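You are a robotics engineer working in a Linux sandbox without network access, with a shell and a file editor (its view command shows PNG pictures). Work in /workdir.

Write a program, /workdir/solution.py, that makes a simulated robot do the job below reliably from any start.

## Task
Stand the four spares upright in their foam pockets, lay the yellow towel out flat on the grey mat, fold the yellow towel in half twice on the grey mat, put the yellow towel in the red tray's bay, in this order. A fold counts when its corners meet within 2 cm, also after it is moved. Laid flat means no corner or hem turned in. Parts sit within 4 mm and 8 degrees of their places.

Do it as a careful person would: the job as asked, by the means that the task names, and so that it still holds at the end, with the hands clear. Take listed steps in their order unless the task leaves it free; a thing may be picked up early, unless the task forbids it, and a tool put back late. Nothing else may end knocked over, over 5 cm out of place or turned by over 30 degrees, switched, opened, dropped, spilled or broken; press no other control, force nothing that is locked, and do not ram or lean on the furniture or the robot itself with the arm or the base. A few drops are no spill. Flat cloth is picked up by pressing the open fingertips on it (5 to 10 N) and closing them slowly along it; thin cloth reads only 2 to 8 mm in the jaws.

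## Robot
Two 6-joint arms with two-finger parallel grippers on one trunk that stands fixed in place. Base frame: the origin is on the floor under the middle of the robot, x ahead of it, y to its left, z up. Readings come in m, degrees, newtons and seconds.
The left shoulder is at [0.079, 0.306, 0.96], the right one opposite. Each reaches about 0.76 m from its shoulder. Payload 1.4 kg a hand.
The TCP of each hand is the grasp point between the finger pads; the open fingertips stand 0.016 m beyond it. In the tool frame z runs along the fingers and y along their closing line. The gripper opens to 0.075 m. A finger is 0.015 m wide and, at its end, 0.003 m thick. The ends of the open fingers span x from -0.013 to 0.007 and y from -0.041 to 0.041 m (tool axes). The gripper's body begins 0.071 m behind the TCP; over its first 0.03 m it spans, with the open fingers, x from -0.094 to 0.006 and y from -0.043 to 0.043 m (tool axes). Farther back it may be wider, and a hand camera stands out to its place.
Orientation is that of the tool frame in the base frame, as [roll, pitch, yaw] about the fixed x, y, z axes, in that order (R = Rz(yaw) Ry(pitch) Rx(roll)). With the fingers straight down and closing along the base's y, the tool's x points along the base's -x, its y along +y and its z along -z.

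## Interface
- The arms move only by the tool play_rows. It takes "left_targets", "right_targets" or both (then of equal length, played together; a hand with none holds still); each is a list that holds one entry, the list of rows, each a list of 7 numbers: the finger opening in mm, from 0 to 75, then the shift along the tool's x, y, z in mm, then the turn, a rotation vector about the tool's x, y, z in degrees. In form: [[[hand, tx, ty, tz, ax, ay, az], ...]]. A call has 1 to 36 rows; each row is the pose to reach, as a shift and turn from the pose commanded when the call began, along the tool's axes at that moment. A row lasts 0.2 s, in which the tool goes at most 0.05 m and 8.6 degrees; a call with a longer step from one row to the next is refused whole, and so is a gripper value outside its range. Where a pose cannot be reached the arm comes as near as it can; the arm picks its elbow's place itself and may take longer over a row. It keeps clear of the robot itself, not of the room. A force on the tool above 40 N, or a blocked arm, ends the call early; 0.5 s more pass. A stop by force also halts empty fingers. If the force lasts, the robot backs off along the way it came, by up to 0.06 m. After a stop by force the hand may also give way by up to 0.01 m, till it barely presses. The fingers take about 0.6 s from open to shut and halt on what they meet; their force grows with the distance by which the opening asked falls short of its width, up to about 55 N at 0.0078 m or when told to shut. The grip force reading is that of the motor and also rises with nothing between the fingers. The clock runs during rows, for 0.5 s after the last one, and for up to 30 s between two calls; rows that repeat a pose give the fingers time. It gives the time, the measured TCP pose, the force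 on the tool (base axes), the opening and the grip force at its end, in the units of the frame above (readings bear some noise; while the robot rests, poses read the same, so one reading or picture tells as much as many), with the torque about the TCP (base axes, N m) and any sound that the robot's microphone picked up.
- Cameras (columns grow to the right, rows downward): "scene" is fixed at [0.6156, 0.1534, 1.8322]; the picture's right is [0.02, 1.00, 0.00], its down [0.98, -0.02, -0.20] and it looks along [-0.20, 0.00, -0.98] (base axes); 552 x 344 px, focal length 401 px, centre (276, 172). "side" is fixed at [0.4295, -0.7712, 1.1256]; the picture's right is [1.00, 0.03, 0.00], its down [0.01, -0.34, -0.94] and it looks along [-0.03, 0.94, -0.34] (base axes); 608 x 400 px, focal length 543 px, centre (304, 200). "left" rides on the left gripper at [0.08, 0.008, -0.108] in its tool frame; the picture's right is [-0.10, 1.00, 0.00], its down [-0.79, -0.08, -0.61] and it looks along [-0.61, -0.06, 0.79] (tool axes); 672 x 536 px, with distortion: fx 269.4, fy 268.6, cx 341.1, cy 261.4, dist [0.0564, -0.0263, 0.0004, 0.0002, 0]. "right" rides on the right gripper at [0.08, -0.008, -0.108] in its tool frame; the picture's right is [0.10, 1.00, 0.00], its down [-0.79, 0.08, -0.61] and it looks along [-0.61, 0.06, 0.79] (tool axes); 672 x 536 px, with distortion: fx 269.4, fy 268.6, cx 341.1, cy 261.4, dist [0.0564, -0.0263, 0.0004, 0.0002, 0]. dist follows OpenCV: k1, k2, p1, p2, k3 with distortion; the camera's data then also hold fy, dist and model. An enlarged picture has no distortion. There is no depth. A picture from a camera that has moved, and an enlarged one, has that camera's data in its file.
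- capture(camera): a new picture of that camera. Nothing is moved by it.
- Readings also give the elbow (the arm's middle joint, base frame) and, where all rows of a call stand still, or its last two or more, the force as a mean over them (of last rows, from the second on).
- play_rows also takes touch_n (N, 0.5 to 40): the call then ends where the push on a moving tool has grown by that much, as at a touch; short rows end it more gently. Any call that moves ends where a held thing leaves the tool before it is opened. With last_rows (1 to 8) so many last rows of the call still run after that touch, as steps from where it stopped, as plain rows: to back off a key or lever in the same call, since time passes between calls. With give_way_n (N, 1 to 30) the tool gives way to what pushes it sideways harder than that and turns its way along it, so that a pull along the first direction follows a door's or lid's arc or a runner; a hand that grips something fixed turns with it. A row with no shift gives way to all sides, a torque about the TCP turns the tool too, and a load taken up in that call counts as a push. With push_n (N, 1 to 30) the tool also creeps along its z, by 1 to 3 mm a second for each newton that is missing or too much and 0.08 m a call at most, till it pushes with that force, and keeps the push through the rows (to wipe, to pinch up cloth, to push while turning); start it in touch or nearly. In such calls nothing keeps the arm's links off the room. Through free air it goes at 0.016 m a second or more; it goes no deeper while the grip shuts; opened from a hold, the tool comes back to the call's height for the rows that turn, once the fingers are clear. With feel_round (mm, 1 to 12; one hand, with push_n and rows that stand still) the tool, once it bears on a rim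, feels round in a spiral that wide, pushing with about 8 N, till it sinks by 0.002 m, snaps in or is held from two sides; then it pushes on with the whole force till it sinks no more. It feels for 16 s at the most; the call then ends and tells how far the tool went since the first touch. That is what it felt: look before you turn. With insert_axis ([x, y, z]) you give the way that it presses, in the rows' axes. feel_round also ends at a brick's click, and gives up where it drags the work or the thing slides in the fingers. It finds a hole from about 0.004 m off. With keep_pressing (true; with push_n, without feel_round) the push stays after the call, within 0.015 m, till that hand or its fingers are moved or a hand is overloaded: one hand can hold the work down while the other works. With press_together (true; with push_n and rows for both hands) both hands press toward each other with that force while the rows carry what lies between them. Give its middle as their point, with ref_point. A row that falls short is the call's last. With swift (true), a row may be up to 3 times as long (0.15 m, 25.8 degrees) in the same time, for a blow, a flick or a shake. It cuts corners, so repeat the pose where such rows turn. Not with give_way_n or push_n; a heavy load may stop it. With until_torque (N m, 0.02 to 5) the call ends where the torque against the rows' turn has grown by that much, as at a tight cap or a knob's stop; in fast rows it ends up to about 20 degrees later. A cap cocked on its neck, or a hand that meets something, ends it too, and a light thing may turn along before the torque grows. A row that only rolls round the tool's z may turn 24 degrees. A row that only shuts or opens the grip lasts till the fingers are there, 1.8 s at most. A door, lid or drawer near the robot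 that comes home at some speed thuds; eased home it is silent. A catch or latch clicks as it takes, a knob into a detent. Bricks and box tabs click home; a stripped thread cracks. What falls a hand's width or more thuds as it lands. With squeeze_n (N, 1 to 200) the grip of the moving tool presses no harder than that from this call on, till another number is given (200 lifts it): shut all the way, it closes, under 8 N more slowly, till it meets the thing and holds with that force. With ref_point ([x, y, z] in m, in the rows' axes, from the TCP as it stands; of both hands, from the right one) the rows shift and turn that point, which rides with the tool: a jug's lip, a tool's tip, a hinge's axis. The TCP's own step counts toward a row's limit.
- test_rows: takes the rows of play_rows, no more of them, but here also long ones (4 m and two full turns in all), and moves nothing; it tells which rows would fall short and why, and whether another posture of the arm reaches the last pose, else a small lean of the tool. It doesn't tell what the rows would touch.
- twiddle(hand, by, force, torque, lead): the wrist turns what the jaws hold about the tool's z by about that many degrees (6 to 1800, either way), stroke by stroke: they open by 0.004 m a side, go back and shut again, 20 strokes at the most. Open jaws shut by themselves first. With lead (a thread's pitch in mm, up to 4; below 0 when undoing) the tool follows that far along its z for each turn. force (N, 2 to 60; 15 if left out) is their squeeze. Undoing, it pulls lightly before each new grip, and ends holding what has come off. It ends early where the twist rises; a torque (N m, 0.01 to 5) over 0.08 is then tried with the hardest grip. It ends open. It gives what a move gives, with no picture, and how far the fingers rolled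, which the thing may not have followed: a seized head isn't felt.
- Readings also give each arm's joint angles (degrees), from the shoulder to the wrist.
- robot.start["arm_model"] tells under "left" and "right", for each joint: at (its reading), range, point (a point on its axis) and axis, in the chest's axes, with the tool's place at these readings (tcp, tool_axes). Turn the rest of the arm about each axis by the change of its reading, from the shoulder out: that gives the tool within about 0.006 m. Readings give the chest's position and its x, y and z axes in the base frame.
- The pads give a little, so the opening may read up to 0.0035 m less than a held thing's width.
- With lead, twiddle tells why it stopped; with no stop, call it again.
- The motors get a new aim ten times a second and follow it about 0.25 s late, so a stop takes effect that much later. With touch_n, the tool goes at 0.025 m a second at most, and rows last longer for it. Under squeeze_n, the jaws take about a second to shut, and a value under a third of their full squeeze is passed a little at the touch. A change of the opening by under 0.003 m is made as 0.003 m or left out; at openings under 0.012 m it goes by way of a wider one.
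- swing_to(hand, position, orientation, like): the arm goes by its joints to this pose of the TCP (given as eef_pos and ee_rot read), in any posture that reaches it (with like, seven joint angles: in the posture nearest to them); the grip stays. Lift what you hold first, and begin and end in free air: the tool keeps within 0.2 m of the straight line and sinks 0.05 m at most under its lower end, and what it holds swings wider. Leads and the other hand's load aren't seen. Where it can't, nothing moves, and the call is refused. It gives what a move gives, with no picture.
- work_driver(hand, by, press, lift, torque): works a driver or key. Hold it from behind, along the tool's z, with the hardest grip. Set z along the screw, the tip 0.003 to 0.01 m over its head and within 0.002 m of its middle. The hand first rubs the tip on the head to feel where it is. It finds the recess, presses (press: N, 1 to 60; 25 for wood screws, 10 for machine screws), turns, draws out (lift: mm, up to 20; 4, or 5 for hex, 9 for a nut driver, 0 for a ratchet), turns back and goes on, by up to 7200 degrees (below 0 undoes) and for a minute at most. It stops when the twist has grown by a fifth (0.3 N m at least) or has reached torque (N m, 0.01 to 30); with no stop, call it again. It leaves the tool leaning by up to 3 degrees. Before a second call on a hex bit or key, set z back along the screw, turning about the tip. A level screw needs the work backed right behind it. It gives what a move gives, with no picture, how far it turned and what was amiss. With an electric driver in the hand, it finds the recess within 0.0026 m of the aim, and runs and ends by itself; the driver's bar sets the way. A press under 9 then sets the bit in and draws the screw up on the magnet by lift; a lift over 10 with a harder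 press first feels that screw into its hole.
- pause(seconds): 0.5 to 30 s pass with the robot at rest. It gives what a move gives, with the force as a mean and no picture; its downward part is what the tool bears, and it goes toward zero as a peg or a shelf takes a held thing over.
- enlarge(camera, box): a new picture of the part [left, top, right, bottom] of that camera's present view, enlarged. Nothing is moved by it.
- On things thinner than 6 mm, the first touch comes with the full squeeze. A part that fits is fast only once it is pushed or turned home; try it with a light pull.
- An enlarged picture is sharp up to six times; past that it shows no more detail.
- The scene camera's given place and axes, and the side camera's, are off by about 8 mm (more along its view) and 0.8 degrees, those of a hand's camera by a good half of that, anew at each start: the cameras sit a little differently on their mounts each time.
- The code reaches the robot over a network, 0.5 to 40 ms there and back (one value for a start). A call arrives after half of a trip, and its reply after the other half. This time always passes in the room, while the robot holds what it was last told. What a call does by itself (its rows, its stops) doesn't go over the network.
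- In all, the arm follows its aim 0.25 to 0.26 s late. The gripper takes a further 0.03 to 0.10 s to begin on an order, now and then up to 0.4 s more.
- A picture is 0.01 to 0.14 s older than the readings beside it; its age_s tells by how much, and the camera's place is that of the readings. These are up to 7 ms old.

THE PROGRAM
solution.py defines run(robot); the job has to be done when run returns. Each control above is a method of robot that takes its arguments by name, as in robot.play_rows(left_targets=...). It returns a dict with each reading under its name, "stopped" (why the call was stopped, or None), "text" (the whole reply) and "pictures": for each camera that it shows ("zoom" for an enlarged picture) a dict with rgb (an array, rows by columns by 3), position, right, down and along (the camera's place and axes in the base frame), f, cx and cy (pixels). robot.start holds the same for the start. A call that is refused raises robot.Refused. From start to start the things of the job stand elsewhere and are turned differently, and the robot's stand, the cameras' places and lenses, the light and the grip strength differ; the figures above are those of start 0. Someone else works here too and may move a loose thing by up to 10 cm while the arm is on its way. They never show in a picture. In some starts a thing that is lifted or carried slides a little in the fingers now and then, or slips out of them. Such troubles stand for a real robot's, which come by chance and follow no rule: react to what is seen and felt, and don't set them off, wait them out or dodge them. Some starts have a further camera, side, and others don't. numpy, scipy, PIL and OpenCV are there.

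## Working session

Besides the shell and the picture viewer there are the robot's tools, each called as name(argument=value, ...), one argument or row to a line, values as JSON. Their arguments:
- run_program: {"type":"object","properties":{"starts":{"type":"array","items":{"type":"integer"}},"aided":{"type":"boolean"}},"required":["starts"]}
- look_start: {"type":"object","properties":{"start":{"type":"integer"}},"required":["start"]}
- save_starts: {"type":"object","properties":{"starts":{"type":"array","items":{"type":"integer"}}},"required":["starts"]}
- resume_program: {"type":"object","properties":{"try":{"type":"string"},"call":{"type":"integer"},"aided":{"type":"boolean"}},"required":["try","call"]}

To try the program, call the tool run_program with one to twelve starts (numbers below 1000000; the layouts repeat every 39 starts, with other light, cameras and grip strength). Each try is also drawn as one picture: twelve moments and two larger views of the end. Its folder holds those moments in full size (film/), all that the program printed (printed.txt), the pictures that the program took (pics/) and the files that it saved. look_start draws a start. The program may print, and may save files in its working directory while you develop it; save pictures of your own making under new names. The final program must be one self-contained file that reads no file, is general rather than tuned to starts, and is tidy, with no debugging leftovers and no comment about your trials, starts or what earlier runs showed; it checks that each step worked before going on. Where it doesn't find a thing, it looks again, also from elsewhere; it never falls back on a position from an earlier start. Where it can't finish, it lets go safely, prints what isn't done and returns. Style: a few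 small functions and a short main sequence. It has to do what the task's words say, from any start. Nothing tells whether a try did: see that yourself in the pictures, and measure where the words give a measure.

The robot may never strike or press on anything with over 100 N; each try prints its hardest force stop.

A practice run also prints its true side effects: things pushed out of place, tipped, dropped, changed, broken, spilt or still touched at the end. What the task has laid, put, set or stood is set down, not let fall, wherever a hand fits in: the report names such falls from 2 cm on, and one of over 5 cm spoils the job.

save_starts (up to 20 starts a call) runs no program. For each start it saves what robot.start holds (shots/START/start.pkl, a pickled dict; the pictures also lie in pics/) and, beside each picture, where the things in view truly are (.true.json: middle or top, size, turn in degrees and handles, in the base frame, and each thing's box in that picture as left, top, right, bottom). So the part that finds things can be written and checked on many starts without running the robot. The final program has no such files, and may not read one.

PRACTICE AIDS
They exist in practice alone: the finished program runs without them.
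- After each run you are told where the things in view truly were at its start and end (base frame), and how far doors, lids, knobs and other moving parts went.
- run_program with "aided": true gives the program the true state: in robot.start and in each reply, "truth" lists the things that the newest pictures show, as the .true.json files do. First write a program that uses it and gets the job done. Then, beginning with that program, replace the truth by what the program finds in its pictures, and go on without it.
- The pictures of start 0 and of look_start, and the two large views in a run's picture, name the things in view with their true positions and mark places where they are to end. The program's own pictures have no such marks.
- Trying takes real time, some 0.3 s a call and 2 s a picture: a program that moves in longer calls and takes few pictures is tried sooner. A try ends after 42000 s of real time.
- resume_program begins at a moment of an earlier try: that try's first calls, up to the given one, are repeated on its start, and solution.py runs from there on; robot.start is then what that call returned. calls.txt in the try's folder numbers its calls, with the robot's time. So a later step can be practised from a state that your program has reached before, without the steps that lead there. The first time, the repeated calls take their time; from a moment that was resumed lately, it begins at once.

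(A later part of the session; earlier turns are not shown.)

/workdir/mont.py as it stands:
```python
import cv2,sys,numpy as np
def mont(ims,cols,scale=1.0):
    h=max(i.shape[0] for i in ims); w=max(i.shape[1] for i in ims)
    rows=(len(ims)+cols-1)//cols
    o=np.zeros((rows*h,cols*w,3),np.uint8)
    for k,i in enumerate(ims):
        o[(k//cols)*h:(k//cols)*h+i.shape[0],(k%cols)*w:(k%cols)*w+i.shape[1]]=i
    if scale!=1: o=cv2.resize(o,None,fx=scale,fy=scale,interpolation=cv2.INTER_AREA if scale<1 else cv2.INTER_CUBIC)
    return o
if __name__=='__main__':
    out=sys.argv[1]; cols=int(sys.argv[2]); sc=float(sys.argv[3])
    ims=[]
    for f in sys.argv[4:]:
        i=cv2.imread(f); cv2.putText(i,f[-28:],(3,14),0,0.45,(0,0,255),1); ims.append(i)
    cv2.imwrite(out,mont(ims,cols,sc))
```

View /workdir/v/a.png

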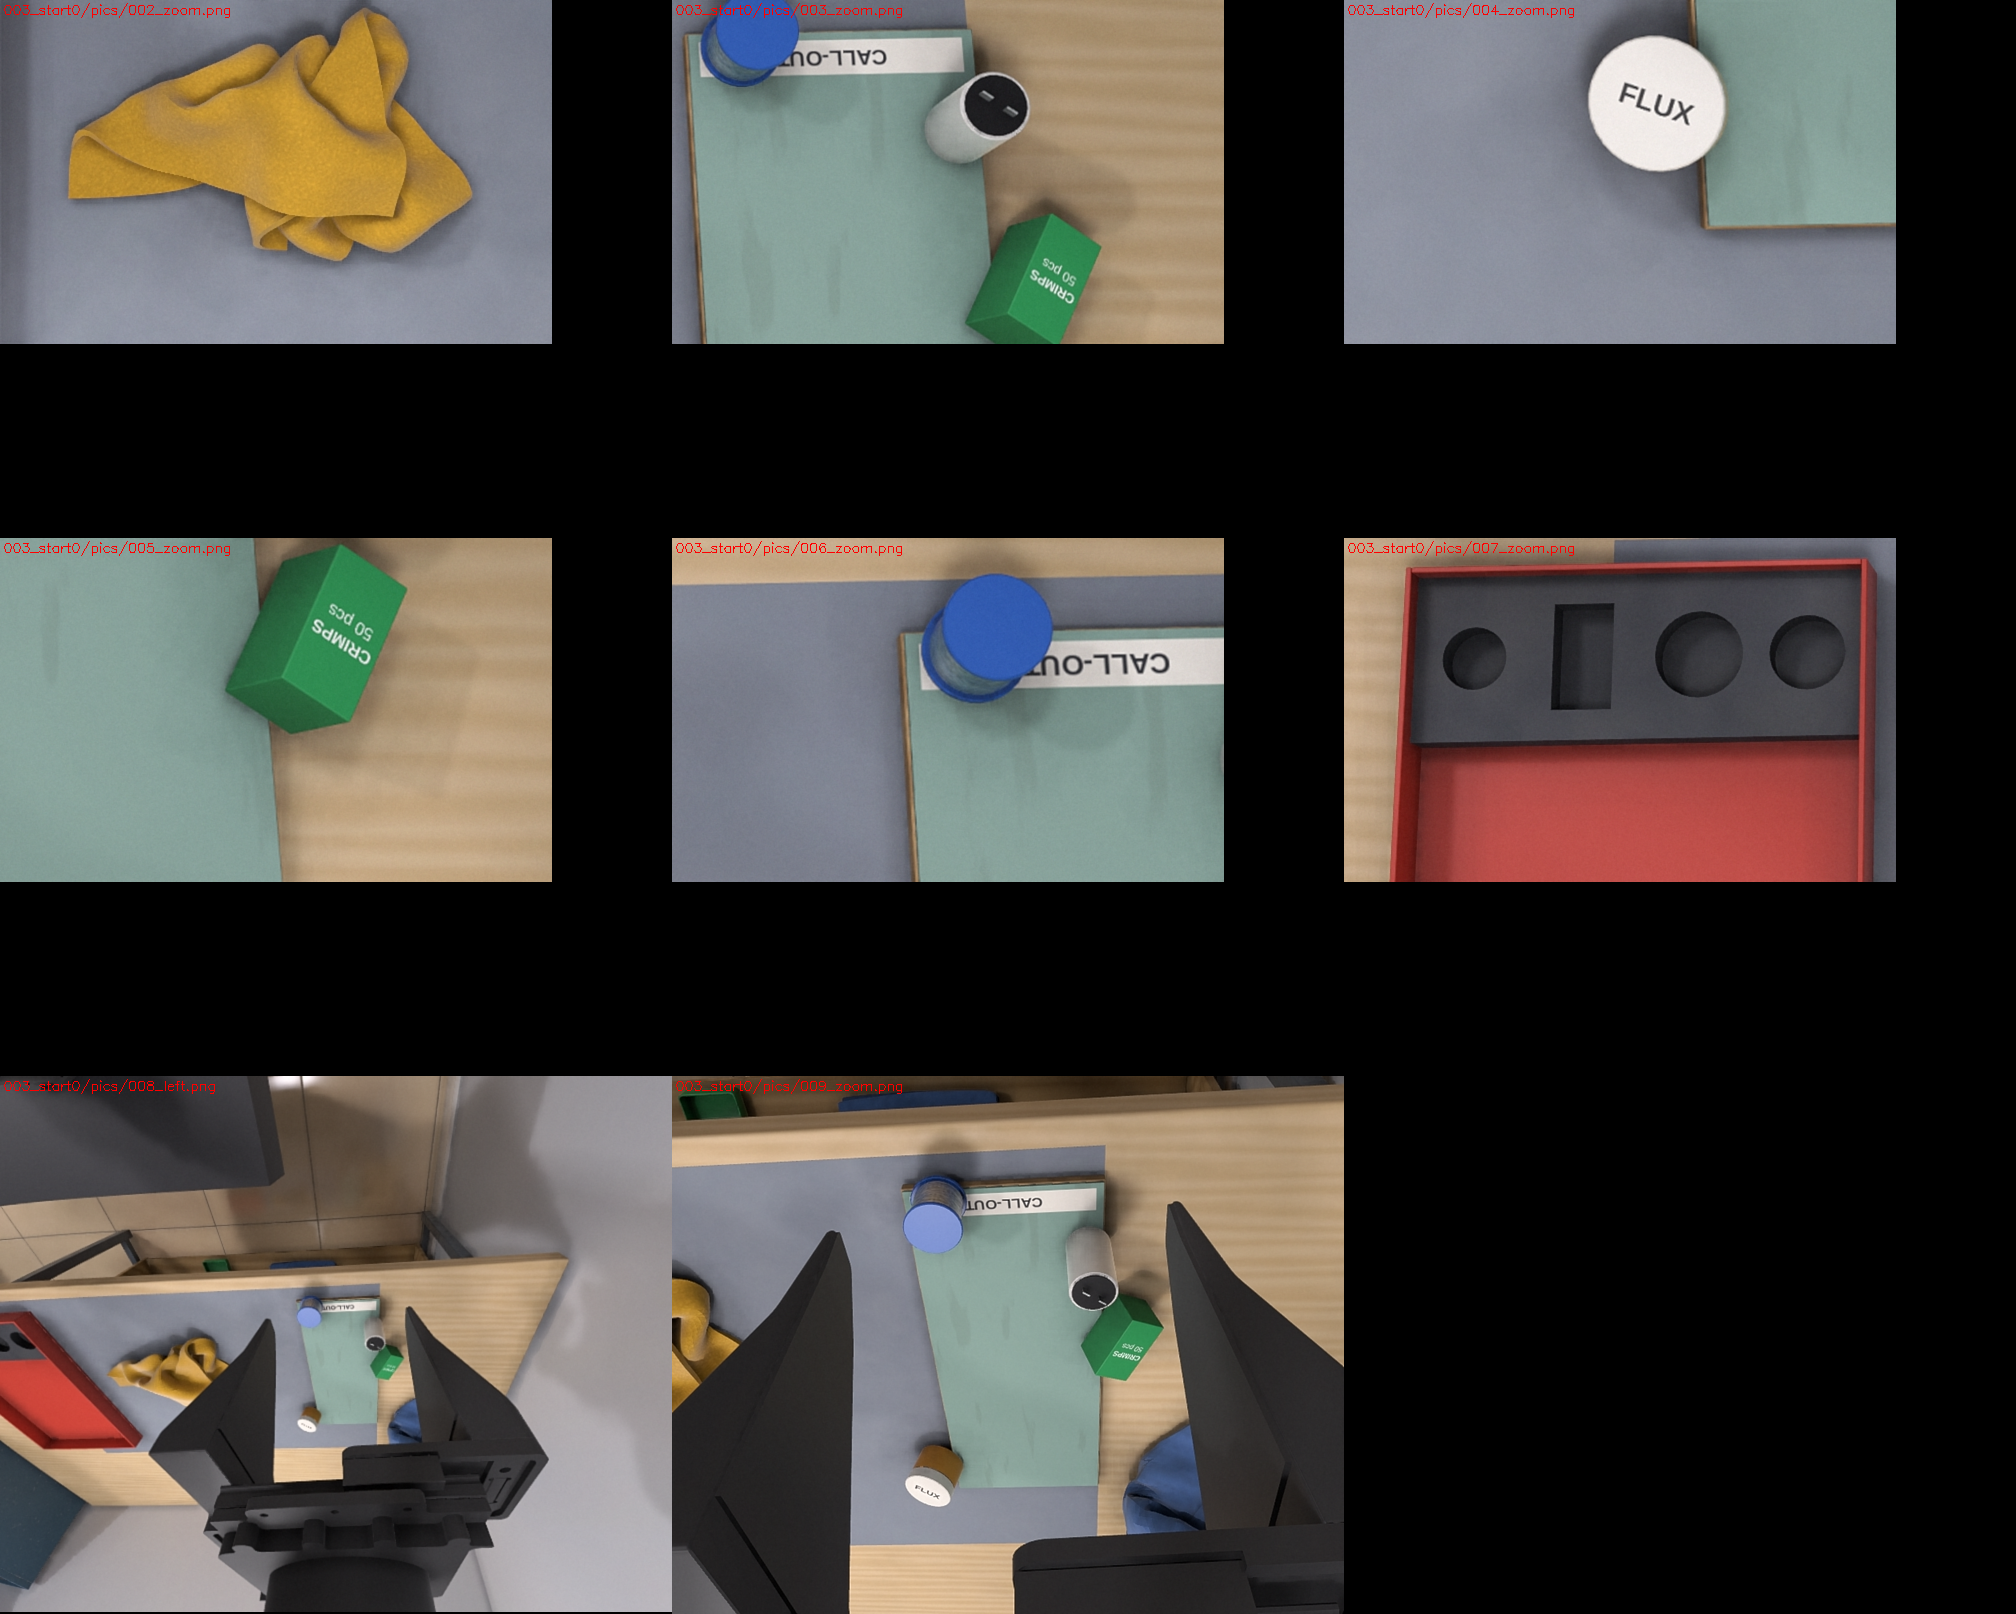

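View /workdir/runs/003_start0/film.png

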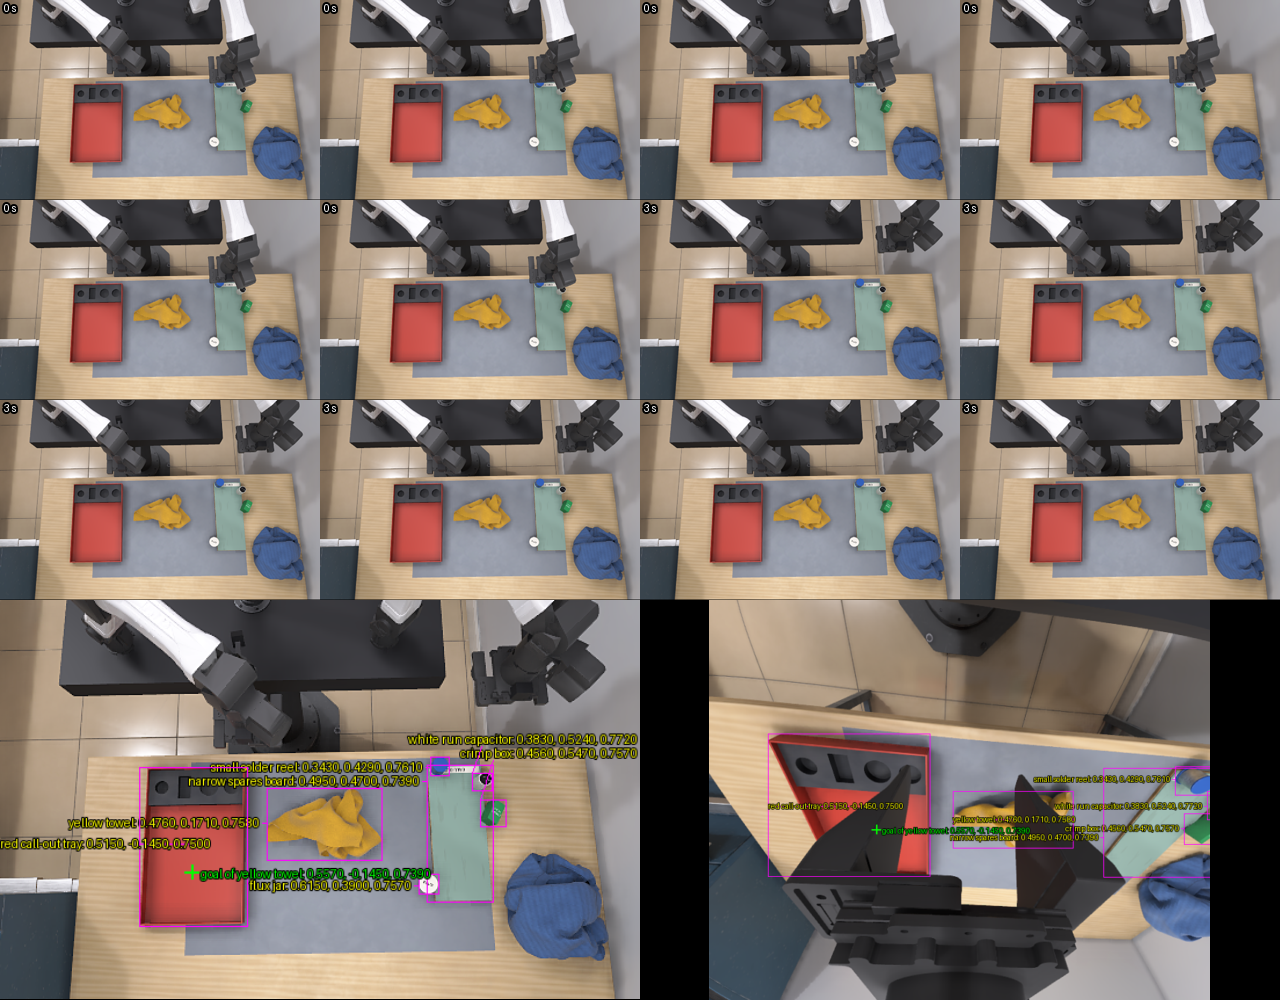

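```bash
mkdir -p /workdir/dev; cd /workdir/dev; cat > kin.py <<'E'
import numpy as np
from scipy.spatial.transform import Rotation as Rot
def rotv(v): return Rot.from_rotvec(v).as_matrix()
def logr(R): return Rot.from_matrix(R).as_rotvec()
def axang(a,t):
    x,y,z=a; K=np.array([[0,-z,y],[z,0,-x],[-y,x,0]]); return np.eye(3)+np.sin(t)*K+(1-np.cos(t))*K@K
class Kin:
    def __init__(s,start,side):
        m=start['arm_model'][side]; k=[0,1,3,4,5,6]
        c=np.array(start['chest position'])
        s.at=np.radians(m['at'])[k]; s.rng=np.radians(m['range'])[k]
        s.pt=np.array(m['point'])[k]+c; s.ax=np.array(m['axis'])[k]; s.ax/=np.linalg.norm(s.ax,axis=1)[:,None]
        s.tcp=np.array(m['tcp'])+c; s.R0=Rot.from_matrix(np.array(m['tool_axes'])).as_matrix()
    def fk(s,q,jac=False):
        R=np.eye(3); t=np.zeros(3); P=[];A=[]
        for i in range(6):
            P.append(R@s.pt[i]+t); A.append(R@s.ax[i])
            Ri=axang(s.ax[i],q[i]-s.at[i]); t=t+R@(s.pt[i]-Ri@s.pt[i]); R=R@Ri
        p=R@s.tcp+t
        if jac:
            P=np.array(P);A=np.array(A)
            return p,R@s.R0,np.vstack([np.cross(A,p-P).T,A.T])
        return p,R@s.R0
    def ik(s,p,R,q=None):
        q=np.array(s.at if q is None else q,float)
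        for _ in range(60):
            a,B,J=s.fk(q,True); e=np.r_[p-a,0.2*logr(R@B.T)]; J[3:]*=0.2
            if np.abs(e).max()<1e-4: break
            dq=np.linalg.solve(J.T@J+1e-4*np.eye(6),J.T@e); dq*=min(1,0.4/np.abs(dq).max())
            q=np.clip(q+dq,s.rng[:,0],s.rng[:,1])
        return q,np.linalg.norm(e)
E
python3 - <<'E'
import pickle,numpy as np
from kin import *
s=pickle.load(open('../shots/0/start.pkl','rb'))
for side in ('left','right'):
    k=Kin(s,side)
    print(k.fk(k.at)[1].round(4), Rot.from_euler('xyz',s[side+'_ee_rot'],degrees=True).as_matrix().round(4))
k=Kin(s,'left')
print(k.fk(np.radians([-44.4, 1.1, 100.3, 79.3, 90.7, -45.1]))[0])
D=np.diag([-1,1,-1.])
for z in (0.75,0.85,0.95,1.05,1.15):
  for th in (-45,-30,0,15,30,45,60,90):
    R=rotv([0,-np.radians(th),0])@D
    ok=[]
    for r in np.arange(0.04,0.8,0.01):
        q,e=k.ik(np.array([0.06+r,0.3,z]),R,np.radians([0,30,90,50,90,0]))
        if e<1e-3: ok.append((r,np.degrees(q).round()))
    print(z,th,(round(ok[0][0],2),ok[0][1],round(ok[-1][0],2),ok[-1][1]) if ok else None)
E
```

```text
[[-0.9998  0.0181 -0.0044]
 [ 0.018   0.9998  0.0117]
 [ 0.0046  0.0116 -0.9999]] [[-0.9998  0.0174  0.0054]
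 [ 0.0175  0.9998  0.0121]
 [-0.0052  0.0122 -0.9999]]
[[-0.9999 -0.0134  0.004 ]
 [-0.0133  0.9999  0.0081]
 [-0.0041  0.0081 -1.    ]] [[-0.9999 -0.0139 -0.0036]
 [-0.014   0.9999  0.0087]
 [ 0.0035  0.0087 -1.    ]]
[0.2105332  0.49376816 0.9948131 ]
0.75 -45 (np.float64(0.04), array([  0.,  47., 141.,  37.,  90.,   0.]), np.float64(0.28), array([ 0., 73., 65., 86., 90.,  0.]))
0.75 -30 (np.float64(0.04), array([ -0.,  31., 154.,  25.,  90.,  -0.]), np.float64(0.36), array([ 0., 77., 45., 87., 90.,  0.]))
0.75 0 (np.float64(0.06), array([ -0.,  -3., 174.,   8.,  90.,  -0.]), np.float64(0.49), array([ 0., 80., 27., 72., 90.,  0.]))
0.75 15 (np.float64(0.12), array([ -0.,  -6., 175.,  -5.,  90.,  -0.]), np.float64(0.55), array([ 0., 77., 33., 55., 90.,  0.]))
0.75 30 (np.float64(0.19), array([ -0.,   5., 174., -29.,  90.,  -0.]), np.float64(0.62), array([ 0., 86., 17., 46., 90.,  0.]))
0.75 45 (np.float64(0.25), array([ -0.,  24., 174., -63.,  90.,   0.]), np.float64(0.67), array([ 0., 82., 33., 20., 90.,  0.]))
0.75 60 (np.float64(0.33), array([  0.,  43., 164., -88.,  90.,   0.]), np.float64(0.72), array([ 0., 92., 21.,  6., 90.,  0.]))
0.75 90 (np.float64(0.59), array([  0.,  74., 102., -87.,  90.,   0.]), np.float64(0.74), array([  0.,  99.,  34., -44.,  90.,   0.]))
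0.85 -45 (np.float64(0.04), array([  0.,  20., 143.,  61.,  90.,   0.]), np.float64(0.23), array([ 0., 49., 88., 87., 90.,  0.]))
0.85 -30 (np.float64(0.04), array([ -0.,   1., 150.,  58.,  90.,  -0.]), np.float64(0.31), array([ 0., 52., 71., 86., 90.,  0.]))
0.85 0 (np.float64(0.04), array([ -0., -44., 161.,  62.,  90.,  -0.]), np.float64(0.47), array([ 0., 66., 33., 81., 90.,  0.]))
0.85 15 (np.float64(0.04), array([ -0., -71., 164.,  72.,  90.,  -0.]), np.float64(0.54), array([ 0., 72., 20., 72., 90.,  0.]))
0.85 30 (np.float64(0.07), array([ -0., -87., 166.,  70.,  90.,  -0.]), np.float64(0.6), array([ 0., 68., 32., 50., 90.,  0.]))
0.85 45 (np.float64(0.14), array([ -0., -86., 173.,  47.,  90.,  -0.]), np.float64(0.67), array([ 0., 80., 14., 41., 90.,  0.]))
0.85 60 (np.float64(0.28), array([ -0., -16., 175., -40.,  90.,   0.]), np.float64(0.72), array([ 0., 80., 23., 16., 90.,  0.]))
0.85 90 (np.float64(0.53), array([  0.,  49., 129., -88.,  90.,   0.]), np.float64(0.77), array([  0.,  92.,  25., -28.,  90.,   0.]))
0.95 -45 None
0.95 -30 (np.float64(0.04), array([ -0., -14., 136.,  88.,  90.,  -0.]), np.float64(0.17), array([  0.,  15., 107.,  88.,  90.,   0.]))
0.95 0 (np.float64(0.04), array([ -0., -45., 139.,  86.,  90.,  -0.]), np.float64(0.42), array([ 0., 48., 44., 88., 90.,  0.]))
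0.95 15 (np.float64(0.04), array([ -0., -61., 140.,  85.,  90.,  -0.]), np.float64(0.5), array([ 0., 58., 25., 82., 90.,  0.]))
0.95 30 (np.float64(0.04), array([ -0., -77., 141.,  86.,  90.,  -0.]), np.float64(0.57), array([ 0., 61., 22., 66., 90.,  0.]))
0.95 45 (np.float64(0.08), array([  0., -87., 147.,  74.,  90.,   0.]), np.float64(0.64), array([ 0., 65., 20., 49., 90.,  0.]))
0.95 60 (np.float64(0.16), array([ -0., -87., 159.,  47.,  90.,  -0.]), np.float64(0.7), array([ 0., 68., 25., 26., 90.,  0.]))
0.95 90 (np.float64(0.34), array([  0.,  -5., 175., -81.,  90.,   0.]), np.float64(0.77), array([  0.,  78.,  31., -20.,  90.,   0.]))
1.05 -45 None
1.05 -30 None
1.05 0 None
1.05 15 (np.float64(0.12), array([ -0., -34., 111.,  88.,  90.,  -0.]), np.float64(0.41), array([ 0., 32., 46., 87., 90.,  0.]))
1.05 30 (np.float64(0.08), array([ -0., -54., 117.,  87.,  90.,  -0.]), np.float64(0.51), array([ 0., 51., 15., 83., 90.,  0.]))
1.05 45 (np.float64(0.05), array([  0., -72., 120.,  87.,  90.,   0.]), np.float64(0.58), array([ 0., 46., 32., 56., 90.,  0.]))
1.05 60 (np.float64(0.04), array([  0., -87., 123.,  83.,  90.,   0.]), np.float64(0.66), array([ 0., 58., 21., 40., 90.,  0.]))
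1.05 90 (np.float64(0.22), array([ -0., -87., 163.,  14.,  90.,   0.]), np.float64(0.76), array([ 0., 75., 15., -0., 90.,  0.]))
1.15 -45 None
1.15 -30 None
1.15 0 None
1.15 15 None
1.15 30 (np.float64(0.21), array([ -0., -18.,  80.,  88.,  90.,  -0.]), np.float64(0.37), array([ 0., 17., 46., 87., 90.,  0.]))
1.15 45 (np.float64(0.11), array([ -0., -47.,  95.,  87.,  90.,  -0.]), np.float64(0.5), array([ 0., 41., 14., 80., 90.,  0.]))
1.15 60 (np.float64(0.05), array([  0., -66.,  99.,  86.,  90.,   0.]), np.float64(0.59), array([ 0., 46., 18., 56., 90.,  0.]))
1.15 90 (np.float64(0.12), array([  0., -87., 130.,  47.,  90.,   0.]), np.float64(0.72), array([ 0., 58., 24.,  7., 90.,  0.]))
```

```bash
cd /workdir/dev; sed -i "s/np.array(m\['tool_axes'\]))/np.array(m['tool_axes']).T)/" kin.py; cat > mot.py <<'E'
import numpy as np, pickle, time
from kin import *
DOWN=np.diag([-1,1,-1.])
def ori(yaw=0,tilt=0,roll=0):
    return rotv([0,0,np.radians(yaw)])@rotv([0,-np.radians(tilt),0])@DOWN@rotv([0,0,np.radians(roll)])
def unit(v): return np.asarray(v,float)/np.linalg.norm(v)
class Bot:
    def __init__(s,robot):
        s.r=robot; s.last=robot.start; s.cmd={h:s.pose(h) for h in('left','right')}
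        s.open={h:75. if s.last[h+'_grip_width']>0.07 else (0. if s.last[h+'_gripper_force']>5 else s.last[h+'_grip_width']*1000) for h in('left','right')}
        s.log=[]
    def pose(s,h):
        return np.array(s.last[h+'_eef_pos']),Rot.from_euler('xyz',s.last[h+'_ee_rot'],degrees=True).as_matrix()
    def show(s,tag,hs=('left','right')):
        for h in hs:
            p,R=s.pose(h); c,C=s.cmd[h]; l=s.last
            print(f"{tag} t={l['t']} {h} p={p} e={np.round((p-c)*1000,1)} r={np.degrees(logr(R@C.T)).round(1)} F={l[h+'_force']} w={l[h+'_grip_width']} g={l[h+'_gripper_force']} stop={l['stopped']}",flush=True)
    def play(s,paths,grips=None,**opt):
        n=len(next(iter(paths.values())))
        for a in range(0,n,36):
            args={}
            for h,path in paths.items():
                p0,R0=s.cmd[h]; rows=[]
                for i,(p,R) in enumerate(path[a:a+36]):
                    g=grips[h][a+i] if grips and h in grips else s.open[h]
                    rows.append([float(g),*map(float,R0.T@(p-p0)*1000),*map(float,np.degrees(logr(R0.T@R)))])
                args[h+'_targets']=[rows]
            s.last=s.r.play_rows(**args,**opt)
            for h,path in paths.items():
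                s.open[h]=args[h+'_targets'][0][-1][0]
                s.cmd[h]=path[a:a+36][-1] if not s.last['stopped'] else s.pose(h)
            if s.last['stopped']: break
        return s.last
    def line(s,a,b,n):
        w=logr(a[1].T@b[1])
        return [(a[0]+(b[0]-a[0])*k/n,a[1]@rotv(w*k/n)) for k in range(1,n+1)]
    def go(s,step=0.035,grip=None,turn=7,**kw):
        goals={h:kw.pop(h) for h in('left','right') if h in kw}
        goals={h:(np.array(g[0],float),s.cmd[h][1] if g[1] is None else g[1]) for h,g in goals.items()}
        n=max(max(np.linalg.norm(g[0]-s.cmd[h][0])/step,np.degrees(np.linalg.norm(logr(g[1].T@s.cmd[h][1])))/turn) for h,g in goals.items())
        n=max(1,int(np.ceil(n)))
        if grip is not None:
            for h in goals: s.open[h]=grip
        return s.play({h:s.line(s.cmd[h],g,n) for h,g in goals.items()},**kw)
    def grip(s,h,w,n=1,**opt):
        w0=s.open[h]
        return s.play({h:[s.cmd[h]]*n},{h:[w0+(w-w0)*k/n for k in range(1,n+1)]},**opt)
    def cap(s,c):
        r=s.r.capture(camera=c); s.truth={t['name']:t for t in r.get('truth',[])}
        return r['pictures'][c]
    def zoom(s,X,half):
        sc=s.r.start['pictures']['scene'] if 'scene' in s.r.start['pictures'] else s.__dict__.setdefault('sc',None) or s.cap('scene')
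        s.sc=sc
        d=np.asarray(X)-sc['position']; z=d@sc['along']; u=sc['cx']+sc['f']*(d@sc['right'])/z; v=sc['cy']+sc['f']*(d@sc['down'])/z
        h=half*sc['f']/z
        r=s.r.enlarge(camera='scene',box=[int(max(0,u-h)),int(max(0,v-h)),int(min(552,u+h)),int(min(344,v+h))]); s.truth={t['name']:t for t in r.get('truth',[])}
        return r['pictures']['zoom']
E
cd ..; cat > solution.py <<'E'
import sys; sys.path.insert(0,'/workdir/dev')
from mot import *
def run(robot):
    b=Bot(robot); T={t['name']:t for t in robot.start['truth']}
    t0=time.time()
    C=np.array(T['yellow towel']['own_corners'])
    # right: corner 2 lying flat ; left: corner 3 on top
    pr=C[2]+[-0.008,0.015,0]; pl=C[3]+[-0.012,-0.010,0]
    Rr=ori(35,20,0); Rl=ori(-10,10,0)
    b.go(right=(pr+[0,0,0.08],Rr)); b.show('above',['right']); b.cap('right')
    b.go(right=(pr+[0,0,0.035],Rr),grip=40); b.show('above2',['right']); b.cap('right')
    b.go(right=(pr+[0,0,-0.01],Rr),touch_n=4); b.show('touch',['right']); print(b.last['text'])
    b.cap('right'); b.cap('side')
    b.grip('right',0,8,push_n=6); b.show('pinch',['right']); print(b.last['text'])
    b.cap('right')
    b.cmd['right']=b.pose('right')
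    b.go(right=(b.cmd['right'][0]+[0,0,0.04],None)); b.show('lift',['right']); b.cap('right'); b.cap('side')
    print(b.truth.get('yellow towel'), time.time()-t0)
    C=np.array(b.truth['yellow towel']['own_corners']); pl=C[3]+[-0.012,-0.010,0]
    b.go(left=(pl+[0,0,0.08],Rl),grip=40); b.show('above',['left']); b.cap('left')
    b.go(left=(pl+[0,0,-0.03],Rl),touch_n=4); b.show('touch',['left']); b.cap('left')
    b.grip('left',0,8,push_n=6); b.show('pinch',['left']); b.cap('left')
    b.cmd['left']=b.pose('left')
    b.go(left=(b.cmd['left'][0]+[0,0,0.06],None)); b.show('lift',['left']); b.cap('left'); b.cap('side')
    print(b.truth.get('yellow towel'), time.time()-t0)
    b.go(left=([0.47,0.27,1.08],ori(0,50)),right=([0.47,0.03,1.08],ori(30,50))); b.show('up'); b.cap('side'); b.cap('scene');b.cap('left');b.cap('right')
    print(b.truth.get('yellow towel'), time.time()-t0)
E
```

```text
(no output)
```

run_program(
  starts=[0],
  aided=true,
)

```text
start 0: the program ran to its end; ended at 28 s after 26 calls; force stops 0; side effects: co towel is still touched; picture: runs/004_start0/film.png
truly, at the start (base frame, m): small solder reel middle [0.343, 0.429, 0.761], turned 60.0 degrees; flux jar middle [0.615, 0.39, 0.757], turned 69.0 degrees; crimp box middle [0.456, 0.547, 0.757], turned -122.0 degrees; white run capacitor middle [0.383, 0.524, 0.772], turned 54.0 degrees; yellow towel middle [0.476, 0.171, 0.758], its own corners [[0.492, 0.258, 0.738], [0.549, 0.165, 0.739], [0.512, 0.021, 0.738], [0.528, 0.234, 0.765]], 26% lying open; grey mat top [0.54, 0.185, 0.735], turned -90.0 degrees; red tray's bay top [0.557, -0.145, 0.739], turned -90.0 degrees; narrow spares board middle [0.495, 0.47, 0.739], turned -90.0 degrees; red call-out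 tray middle [0.515, -0.145, 0.75], turned -90.0 degrees
truly, at the end (base frame, m): small solder reel middle [0.343, 0.429, 0.761], turned 60.0 degrees; flux jar middle [0.615, 0.39, 0.757], turned 69.0 degrees; crimp box middle [0.456, 0.547, 0.757], turned -122.0 degrees; white run capacitor middle [0.383, 0.524, 0.772], turned 54.0 degrees; yellow towel middle [0.483, 0.209, 0.968], its own corners [[0.531, 0.306, 1.033], [0.552, 0.31, 0.883], [0.476, 0.034, 1.025], [0.464, 0.262, 1.075]], 22% lying open; grey mat top [0.54, 0.185, 0.735], turned -90.0 degrees; red tray's bay top [0.557, -0.145, 0.739], turned -90.0 degrees; red call-out tray middle [0.515, -0.145, 0.75], turned -90.0 degrees; narrow spares board middle [0.495, 0.47, 0.739], turned -90.0 degrees
 [-7.0, -5.3, 7.5]
right_mean force: [-5.8, -4.25, 5.44]
right_wrist_torque: [0.04, 0.03, 0.01]
right_grip_width: 0.0018
right_gripper_force: 54.2
right_joint angles: [37.4, 78.3, 0.0, 30.1, 45.7, 90.3, 2.5]
right_elbow: [0.2811, -0.1309, 1.0128]
right joints allow a turn about the tool's z of: [110.0, -120.0]
chest position: [-0.0, -0.0, 0.96]
chest axes: [[1.0, 0.0, 0.0002], [0.0, 1.0, 0.0], [-0.0002, 0.0, 1.0]]
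lift t=14.3 right p=[0.5288 0.0582 0.7708] e=[ -3.4  -4.  -26.7] r=[-1.4  1.4 -0.2] F=[-4.6, -2.3, 1.7] w=0.0018 g=54.6 stop=None
{'name': 'yellow towel', 'centre': [0.479, 0.169, 0.757], 'corners': [[0.516, 0.287, 0.741], [0.395, 0.236, 0.745], [0.499, 0.03, 0.754], [0.534, 0.058, 0.749]], 'top_z': 0.802, 'own_corners': [[0.492, 0.258, 0.738], [0.549, 0.166, 0.738], [0.523, 0.05, 0.756], [0.528, 0.234, 0.766]], 'lies_open': 0.26} 68.7627158164978
above t=16.7 left p=[0.5132 0.227  0.8526] e=[-2.8  3.   6.6] r=[ 0.2 -0.3 -0.5] F=[-4.5, 1.0, -1.1] w=0.04 g=0.1 stop=None
touch t=21.8 left p=[0.5246 0.2252 0.7643] e=[0. 0. 0.] r=[0. 0. 0.] F=[0.1, 0.7, 2.4] w=0.04 g=0.1 stop=stopped in row 4 (left hand): the force on the tool changed by as much as was asked; the commanded pose now lies on the row's line, as far along as the tool got
pinch t=24.4 left p=[0.5278 0.2232 0.7614] e=[0. 0. 0.] r=[0. 0. 0.] F=[-0.3, -0.1, 3.7] w=0.0062 g=2.6 stop=stopped in row 7 (left hand): the held thing left the tool; the commanded pose is now the measured one
lift t=25.4 left p=[0.5283 0.2229 0.8027] e=[  0.5  -0.3 -18.7] r=[-0.   0.4 -0. ] F=[-0.6, -0.2, -0.8] w=0.0035 g=55.3 stop=None
{'name': 'yellow towel', 'centre': [0.488, 0.176, 0.757], 'corners': [[0.569, 0.269, 0.747], [0.396, 0.256, 0.746], [0.508, 0.028, 0.758], [0.523, 0.033, 0.757]], 'top_z': 0.809, 'own_corners': [[0.578, 0.258, 0.738], [0.555, 0.174, 0.738], [0.52, 0.047, 0.758], [0.53, 0.225, 0.809]], 'lies_open': 0.3} 155.41948199272156
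up t=27.7 left p=[0.4669 0.2635 1.0729] e=[-3.1 -6.5 -7.1] r=[ 0.2  1.7 -2. ] F=[1.1, -1.6, 2.8] w=0.0035 g=53.9 stop=None
up t=27.7 right p=[0.4777 0.0378 1.0426] e=[  7.7   7.8 -37.4] r=[-2.4  3.3  0.6] F=[0.0, -1.7, -2.1] w=0.0018 g=55.1 stop=None
{'name': 'yellow towel', 'centre': [0.483, 0.209, 0.969], 'corners': [[0.446, 0.309, 0.939], [0.463, 0.039, 1.022], [0.489, 0.041, 1.023], [0.552, 0.31, 0.884]], 'top_z': 1.079, 'own_corners': [[0.531, 0.307, 1.033], [0.552, 0.31, 0.884], [0.476, 0.034, 1.025], [0.464, 0.262, 1.075]], 'lies_open': 0.22} 176.99435091018677
```

```bash
cd /workdir; grep -E "^(above|touch|pinch|lift)" runs/004_start0/printed.txt | cut -c1-300; python3 mont.py v/a.png 4 0.62 $(ls runs/004_start0/pics/*.png | grep -v 000_)
```

```text
above t=2.2 right p=[0.4969 0.0316 0.8239] e=[-7.1 -4.4  5.9] r=[-0.6  0.7 -2.1] F=[-4.6, -4.3, -1.3] w=0.075 g=0.0 stop=None
above2 t=3.1 right p=[0.5034 0.036  0.7868] e=[-0.6 -0.  13.8] r=[-0.4 -0.1 -0.3] F=[0.4, 0.7, 0.8] w=0.04 g=0.1 stop=None
touch t=5.7 right p=[0.5085 0.041  0.7593] e=[0. 0. 0.] r=[0. 0. 0.] F=[-0.6, -0.3, 3.4] w=0.04 g=0.0 stop=stopped in row 2 (right hand): the force on the tool changed by as much as was asked; the commanded pose now lies on the row's line, as far along as the tool got
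pinch t=13.4 right p=[0.5322 0.0622 0.7575] e=[23.7 21.2 -1.8] r=[ 3.2 -2.9  0.1] F=[-7.0, -5.3, 7.5] w=0.0018 g=54.2 stop=None
lift t=14.3 right p=[0.5288 0.0582 0.7708] e=[ -3.4  -4.  -26.7] r=[-1.4  1.4 -0.2] F=[-4.6, -2.3, 1.7] w=0.0018 g=54.6 stop=None
above t=16.7 left p=[0.5132 0.227  0.8526] e=[-2.8  3.   6.6] r=[ 0.2 -0.3 -0.5] F=[-4.5, 1.0, -1.1] w=0.04 g=0.1 stop=None
touch t=21.8 left p=[0.5246 0.2252 0.7643] e=[0. 0. 0.] r=[0. 0. 0.] F=[0.1, 0.7, 2.4] w=0.04 g=0.1 stop=stopped in row 4 (left hand): the force on the tool changed by as much as was asked; the commanded pose now lies on the row's line, as far along as the tool got
pinch t=24.4 left p=[0.5278 0.2232 0.7614] e=[0. 0. 0.] r=[0. 0. 0.] F=[-0.3, -0.1, 3.7] w=0.0062 g=2.6 stop=stopped in row 7 (left hand): the held thing left the tool; the commanded pose is now the measured one
lift t=25.4 left p=[0.5283 0.2229 0.8027] e=[  0.5  -0.3 -18.7] r=[-0.   0.4 -0. ] F=[-0.6, -0.2, -0.8] w=0.0035 g=55.3 stop=None
```

View /workdir/v/a.png

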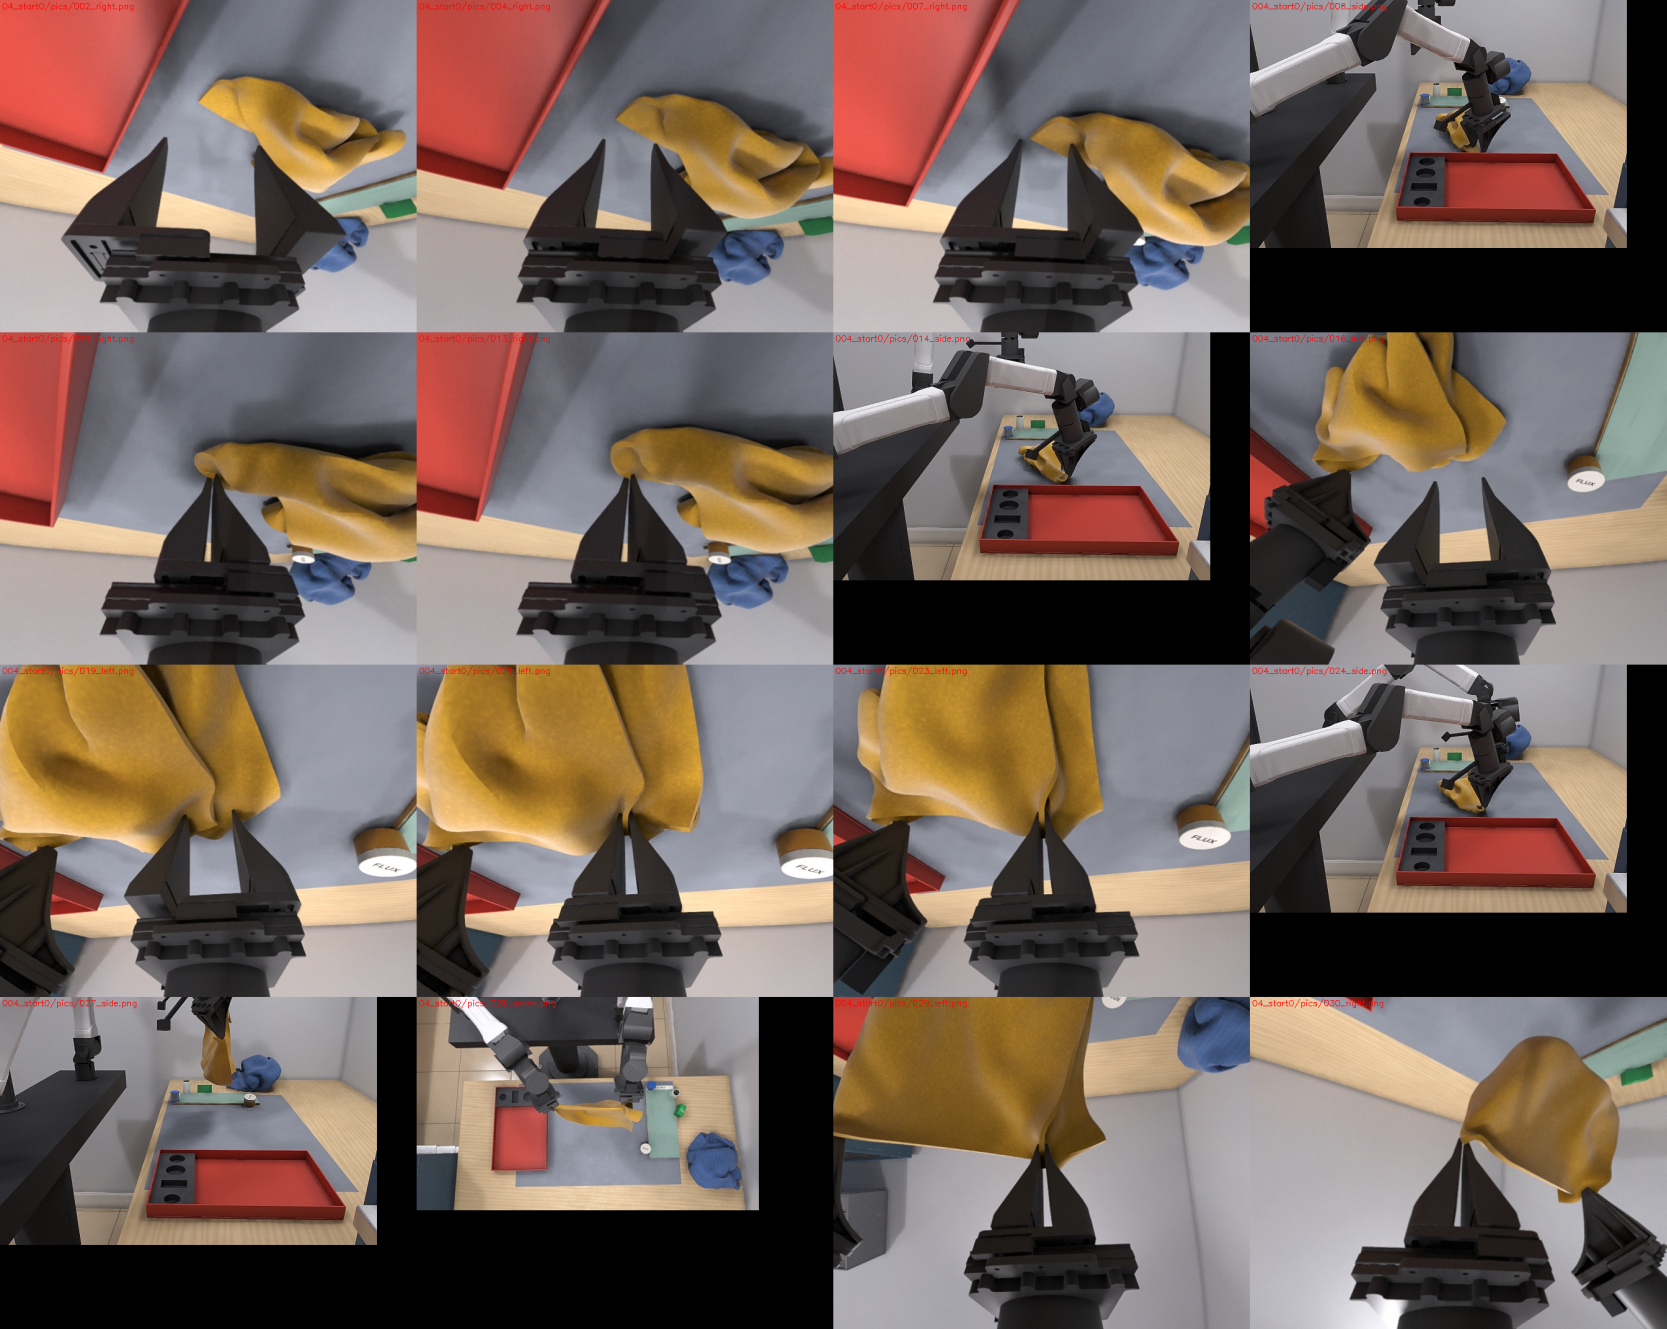

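```bash
cd /workdir; cat >> dev/mot.py <<'E'
def which(robot):
    import glob,json
    f=robot.start['pictures']['scene']['position']
    for d in glob.glob('/workdir/shots/*/pics/000_scene.json'):
        if np.allclose(json.load(open(d))['position'],f,atol=1e-4): return int(d.split('/')[3])
def settle(b,h,p,n=2,tol=0.0015):
    for _ in range(n):
        e=np.asarray(p)-b.pose(h)[0]
        if np.linalg.norm(e)<tol: break
        b.go(**{h:(b.cmd[h][0]+e,None)})
def pinch(b,h,p,R,w=30,press=0.008,touch=True):
    p=np.array(p,float); tip=R[:,2]*0.016
    b.go(**{h:(p-tip+[0,0,0.04],R)},grip=w); settle(b,h,p-tip+[0,0,0.02],1); b.show('over',[h])
    c=b.cmd[h]; off=c[0]-b.pose(h)[0]
    if touch:
        b.go(**{h:(c[0]-[0,0,0.05],None)},touch_n=3); b.show('touch',[h])
        z=b.pose(h)[0][2]; b.cmd[h]=(np.r_[c[0][:2],z],c[1])
        b.go(**{h:(b.cmd[h][0]-[0,0,press],None)}); b.show('press',[h])
    else:
        b.go(**{h:(c[0]-[0,0,0.02],None)}); b.show('low',[h])
    b.cap(h)
    b.grip(h,0,6); b.show('shut',[h])
    if b.last['stopped']: b.grip(h,0,1); b.show('shut2',[h])
    b.cap(h)
def towel(b):
    b.cap('scene'); t=b.truth['yellow towel']; C=np.array(t['own_corners'])
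    print('TOWEL',C.tolist(),t['lies_open'],t['top_z'],[round(float(np.linalg.norm(C[i]-C[i-1])),3) for i in range(4)],flush=True)
    return C
E
cat > solution.py <<'E'
import sys; sys.path.insert(0,'/workdir/dev')
from mot import *
def run(robot):
    b=Bot(robot); T={t['name']:t for t in robot.start['truth']}; k=which(robot)
    t0=time.time(); print(time.ctime())
    C=np.array(T['yellow towel']['own_corners']); M=np.array(T['grey mat']['top'])
    pinch(b,'right',C[2]+[-0.008,0.012,0],ori(45,0),30)
    b.go(right=(b.cmd['right'][0]+[0,0,0.03],None)); b.show('lift',['right'])
    if k==9:
        b.go(left=([0.25,0.45,0.95],ori(0,10)))
        b.go(right=([0.36,0.08,1.18],ori(45,60))); b.show('up'); b.cap('side'); towel(b); b.cap('right')
        b.go(left=([0.25,0.32,0.98],ori(-65,50)));b.cap('left')
        b.go(left=([0.25,0.45,0.95],ori(0,10)))
        b.go(right=([0.36,0.24,1.15],ori(55,60)))
        b.go(right=([0.36,-0.06,0.77],ori(45,10))); b.cap('side'); towel(b); b.zoom([0.36,0.1,0.735],0.22)
    else:
        C=towel(b)
        if k==12: pinch(b,'left',C[3]+[-0.008,-0.008,-0.008],ori(-45,0),25,touch=False)
        else: pinch(b,'left',C[3]+[-0.008,-0.008,-0.008],ori(-30,0,-75),25,touch=False)
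        b.go(left=(b.cmd['left'][0]+[0,0,0.06],None)); b.show('lift',['left']); b.cap('left'); towel(b)
        y=M[1]-0.02; x=M[0]+0.1
        b.go(left=([x,y+0.125,1.06],ori(-20,45)),right=([x,y-0.125,1.06],ori(30,45))); b.show('up'); b.cap('side'); towel(b); b.cap('left');b.cap('right')
        b.go(left=([x,y+0.145,1.06],None),right=([x,y-0.145,1.06],None)); b.show('up'); towel(b)
        x=M[0]-0.17
        b.go(left=([x,y+0.145,0.765],ori(-20,10)),right=([x,y-0.145,0.765],ori(30,10))); b.show('down'); b.cap('side'); towel(b); b.zoom([x+0.15,y,0.735],0.22)
    print(time.time()-t0, time.ctime())
E
```

```text
(no output)
```

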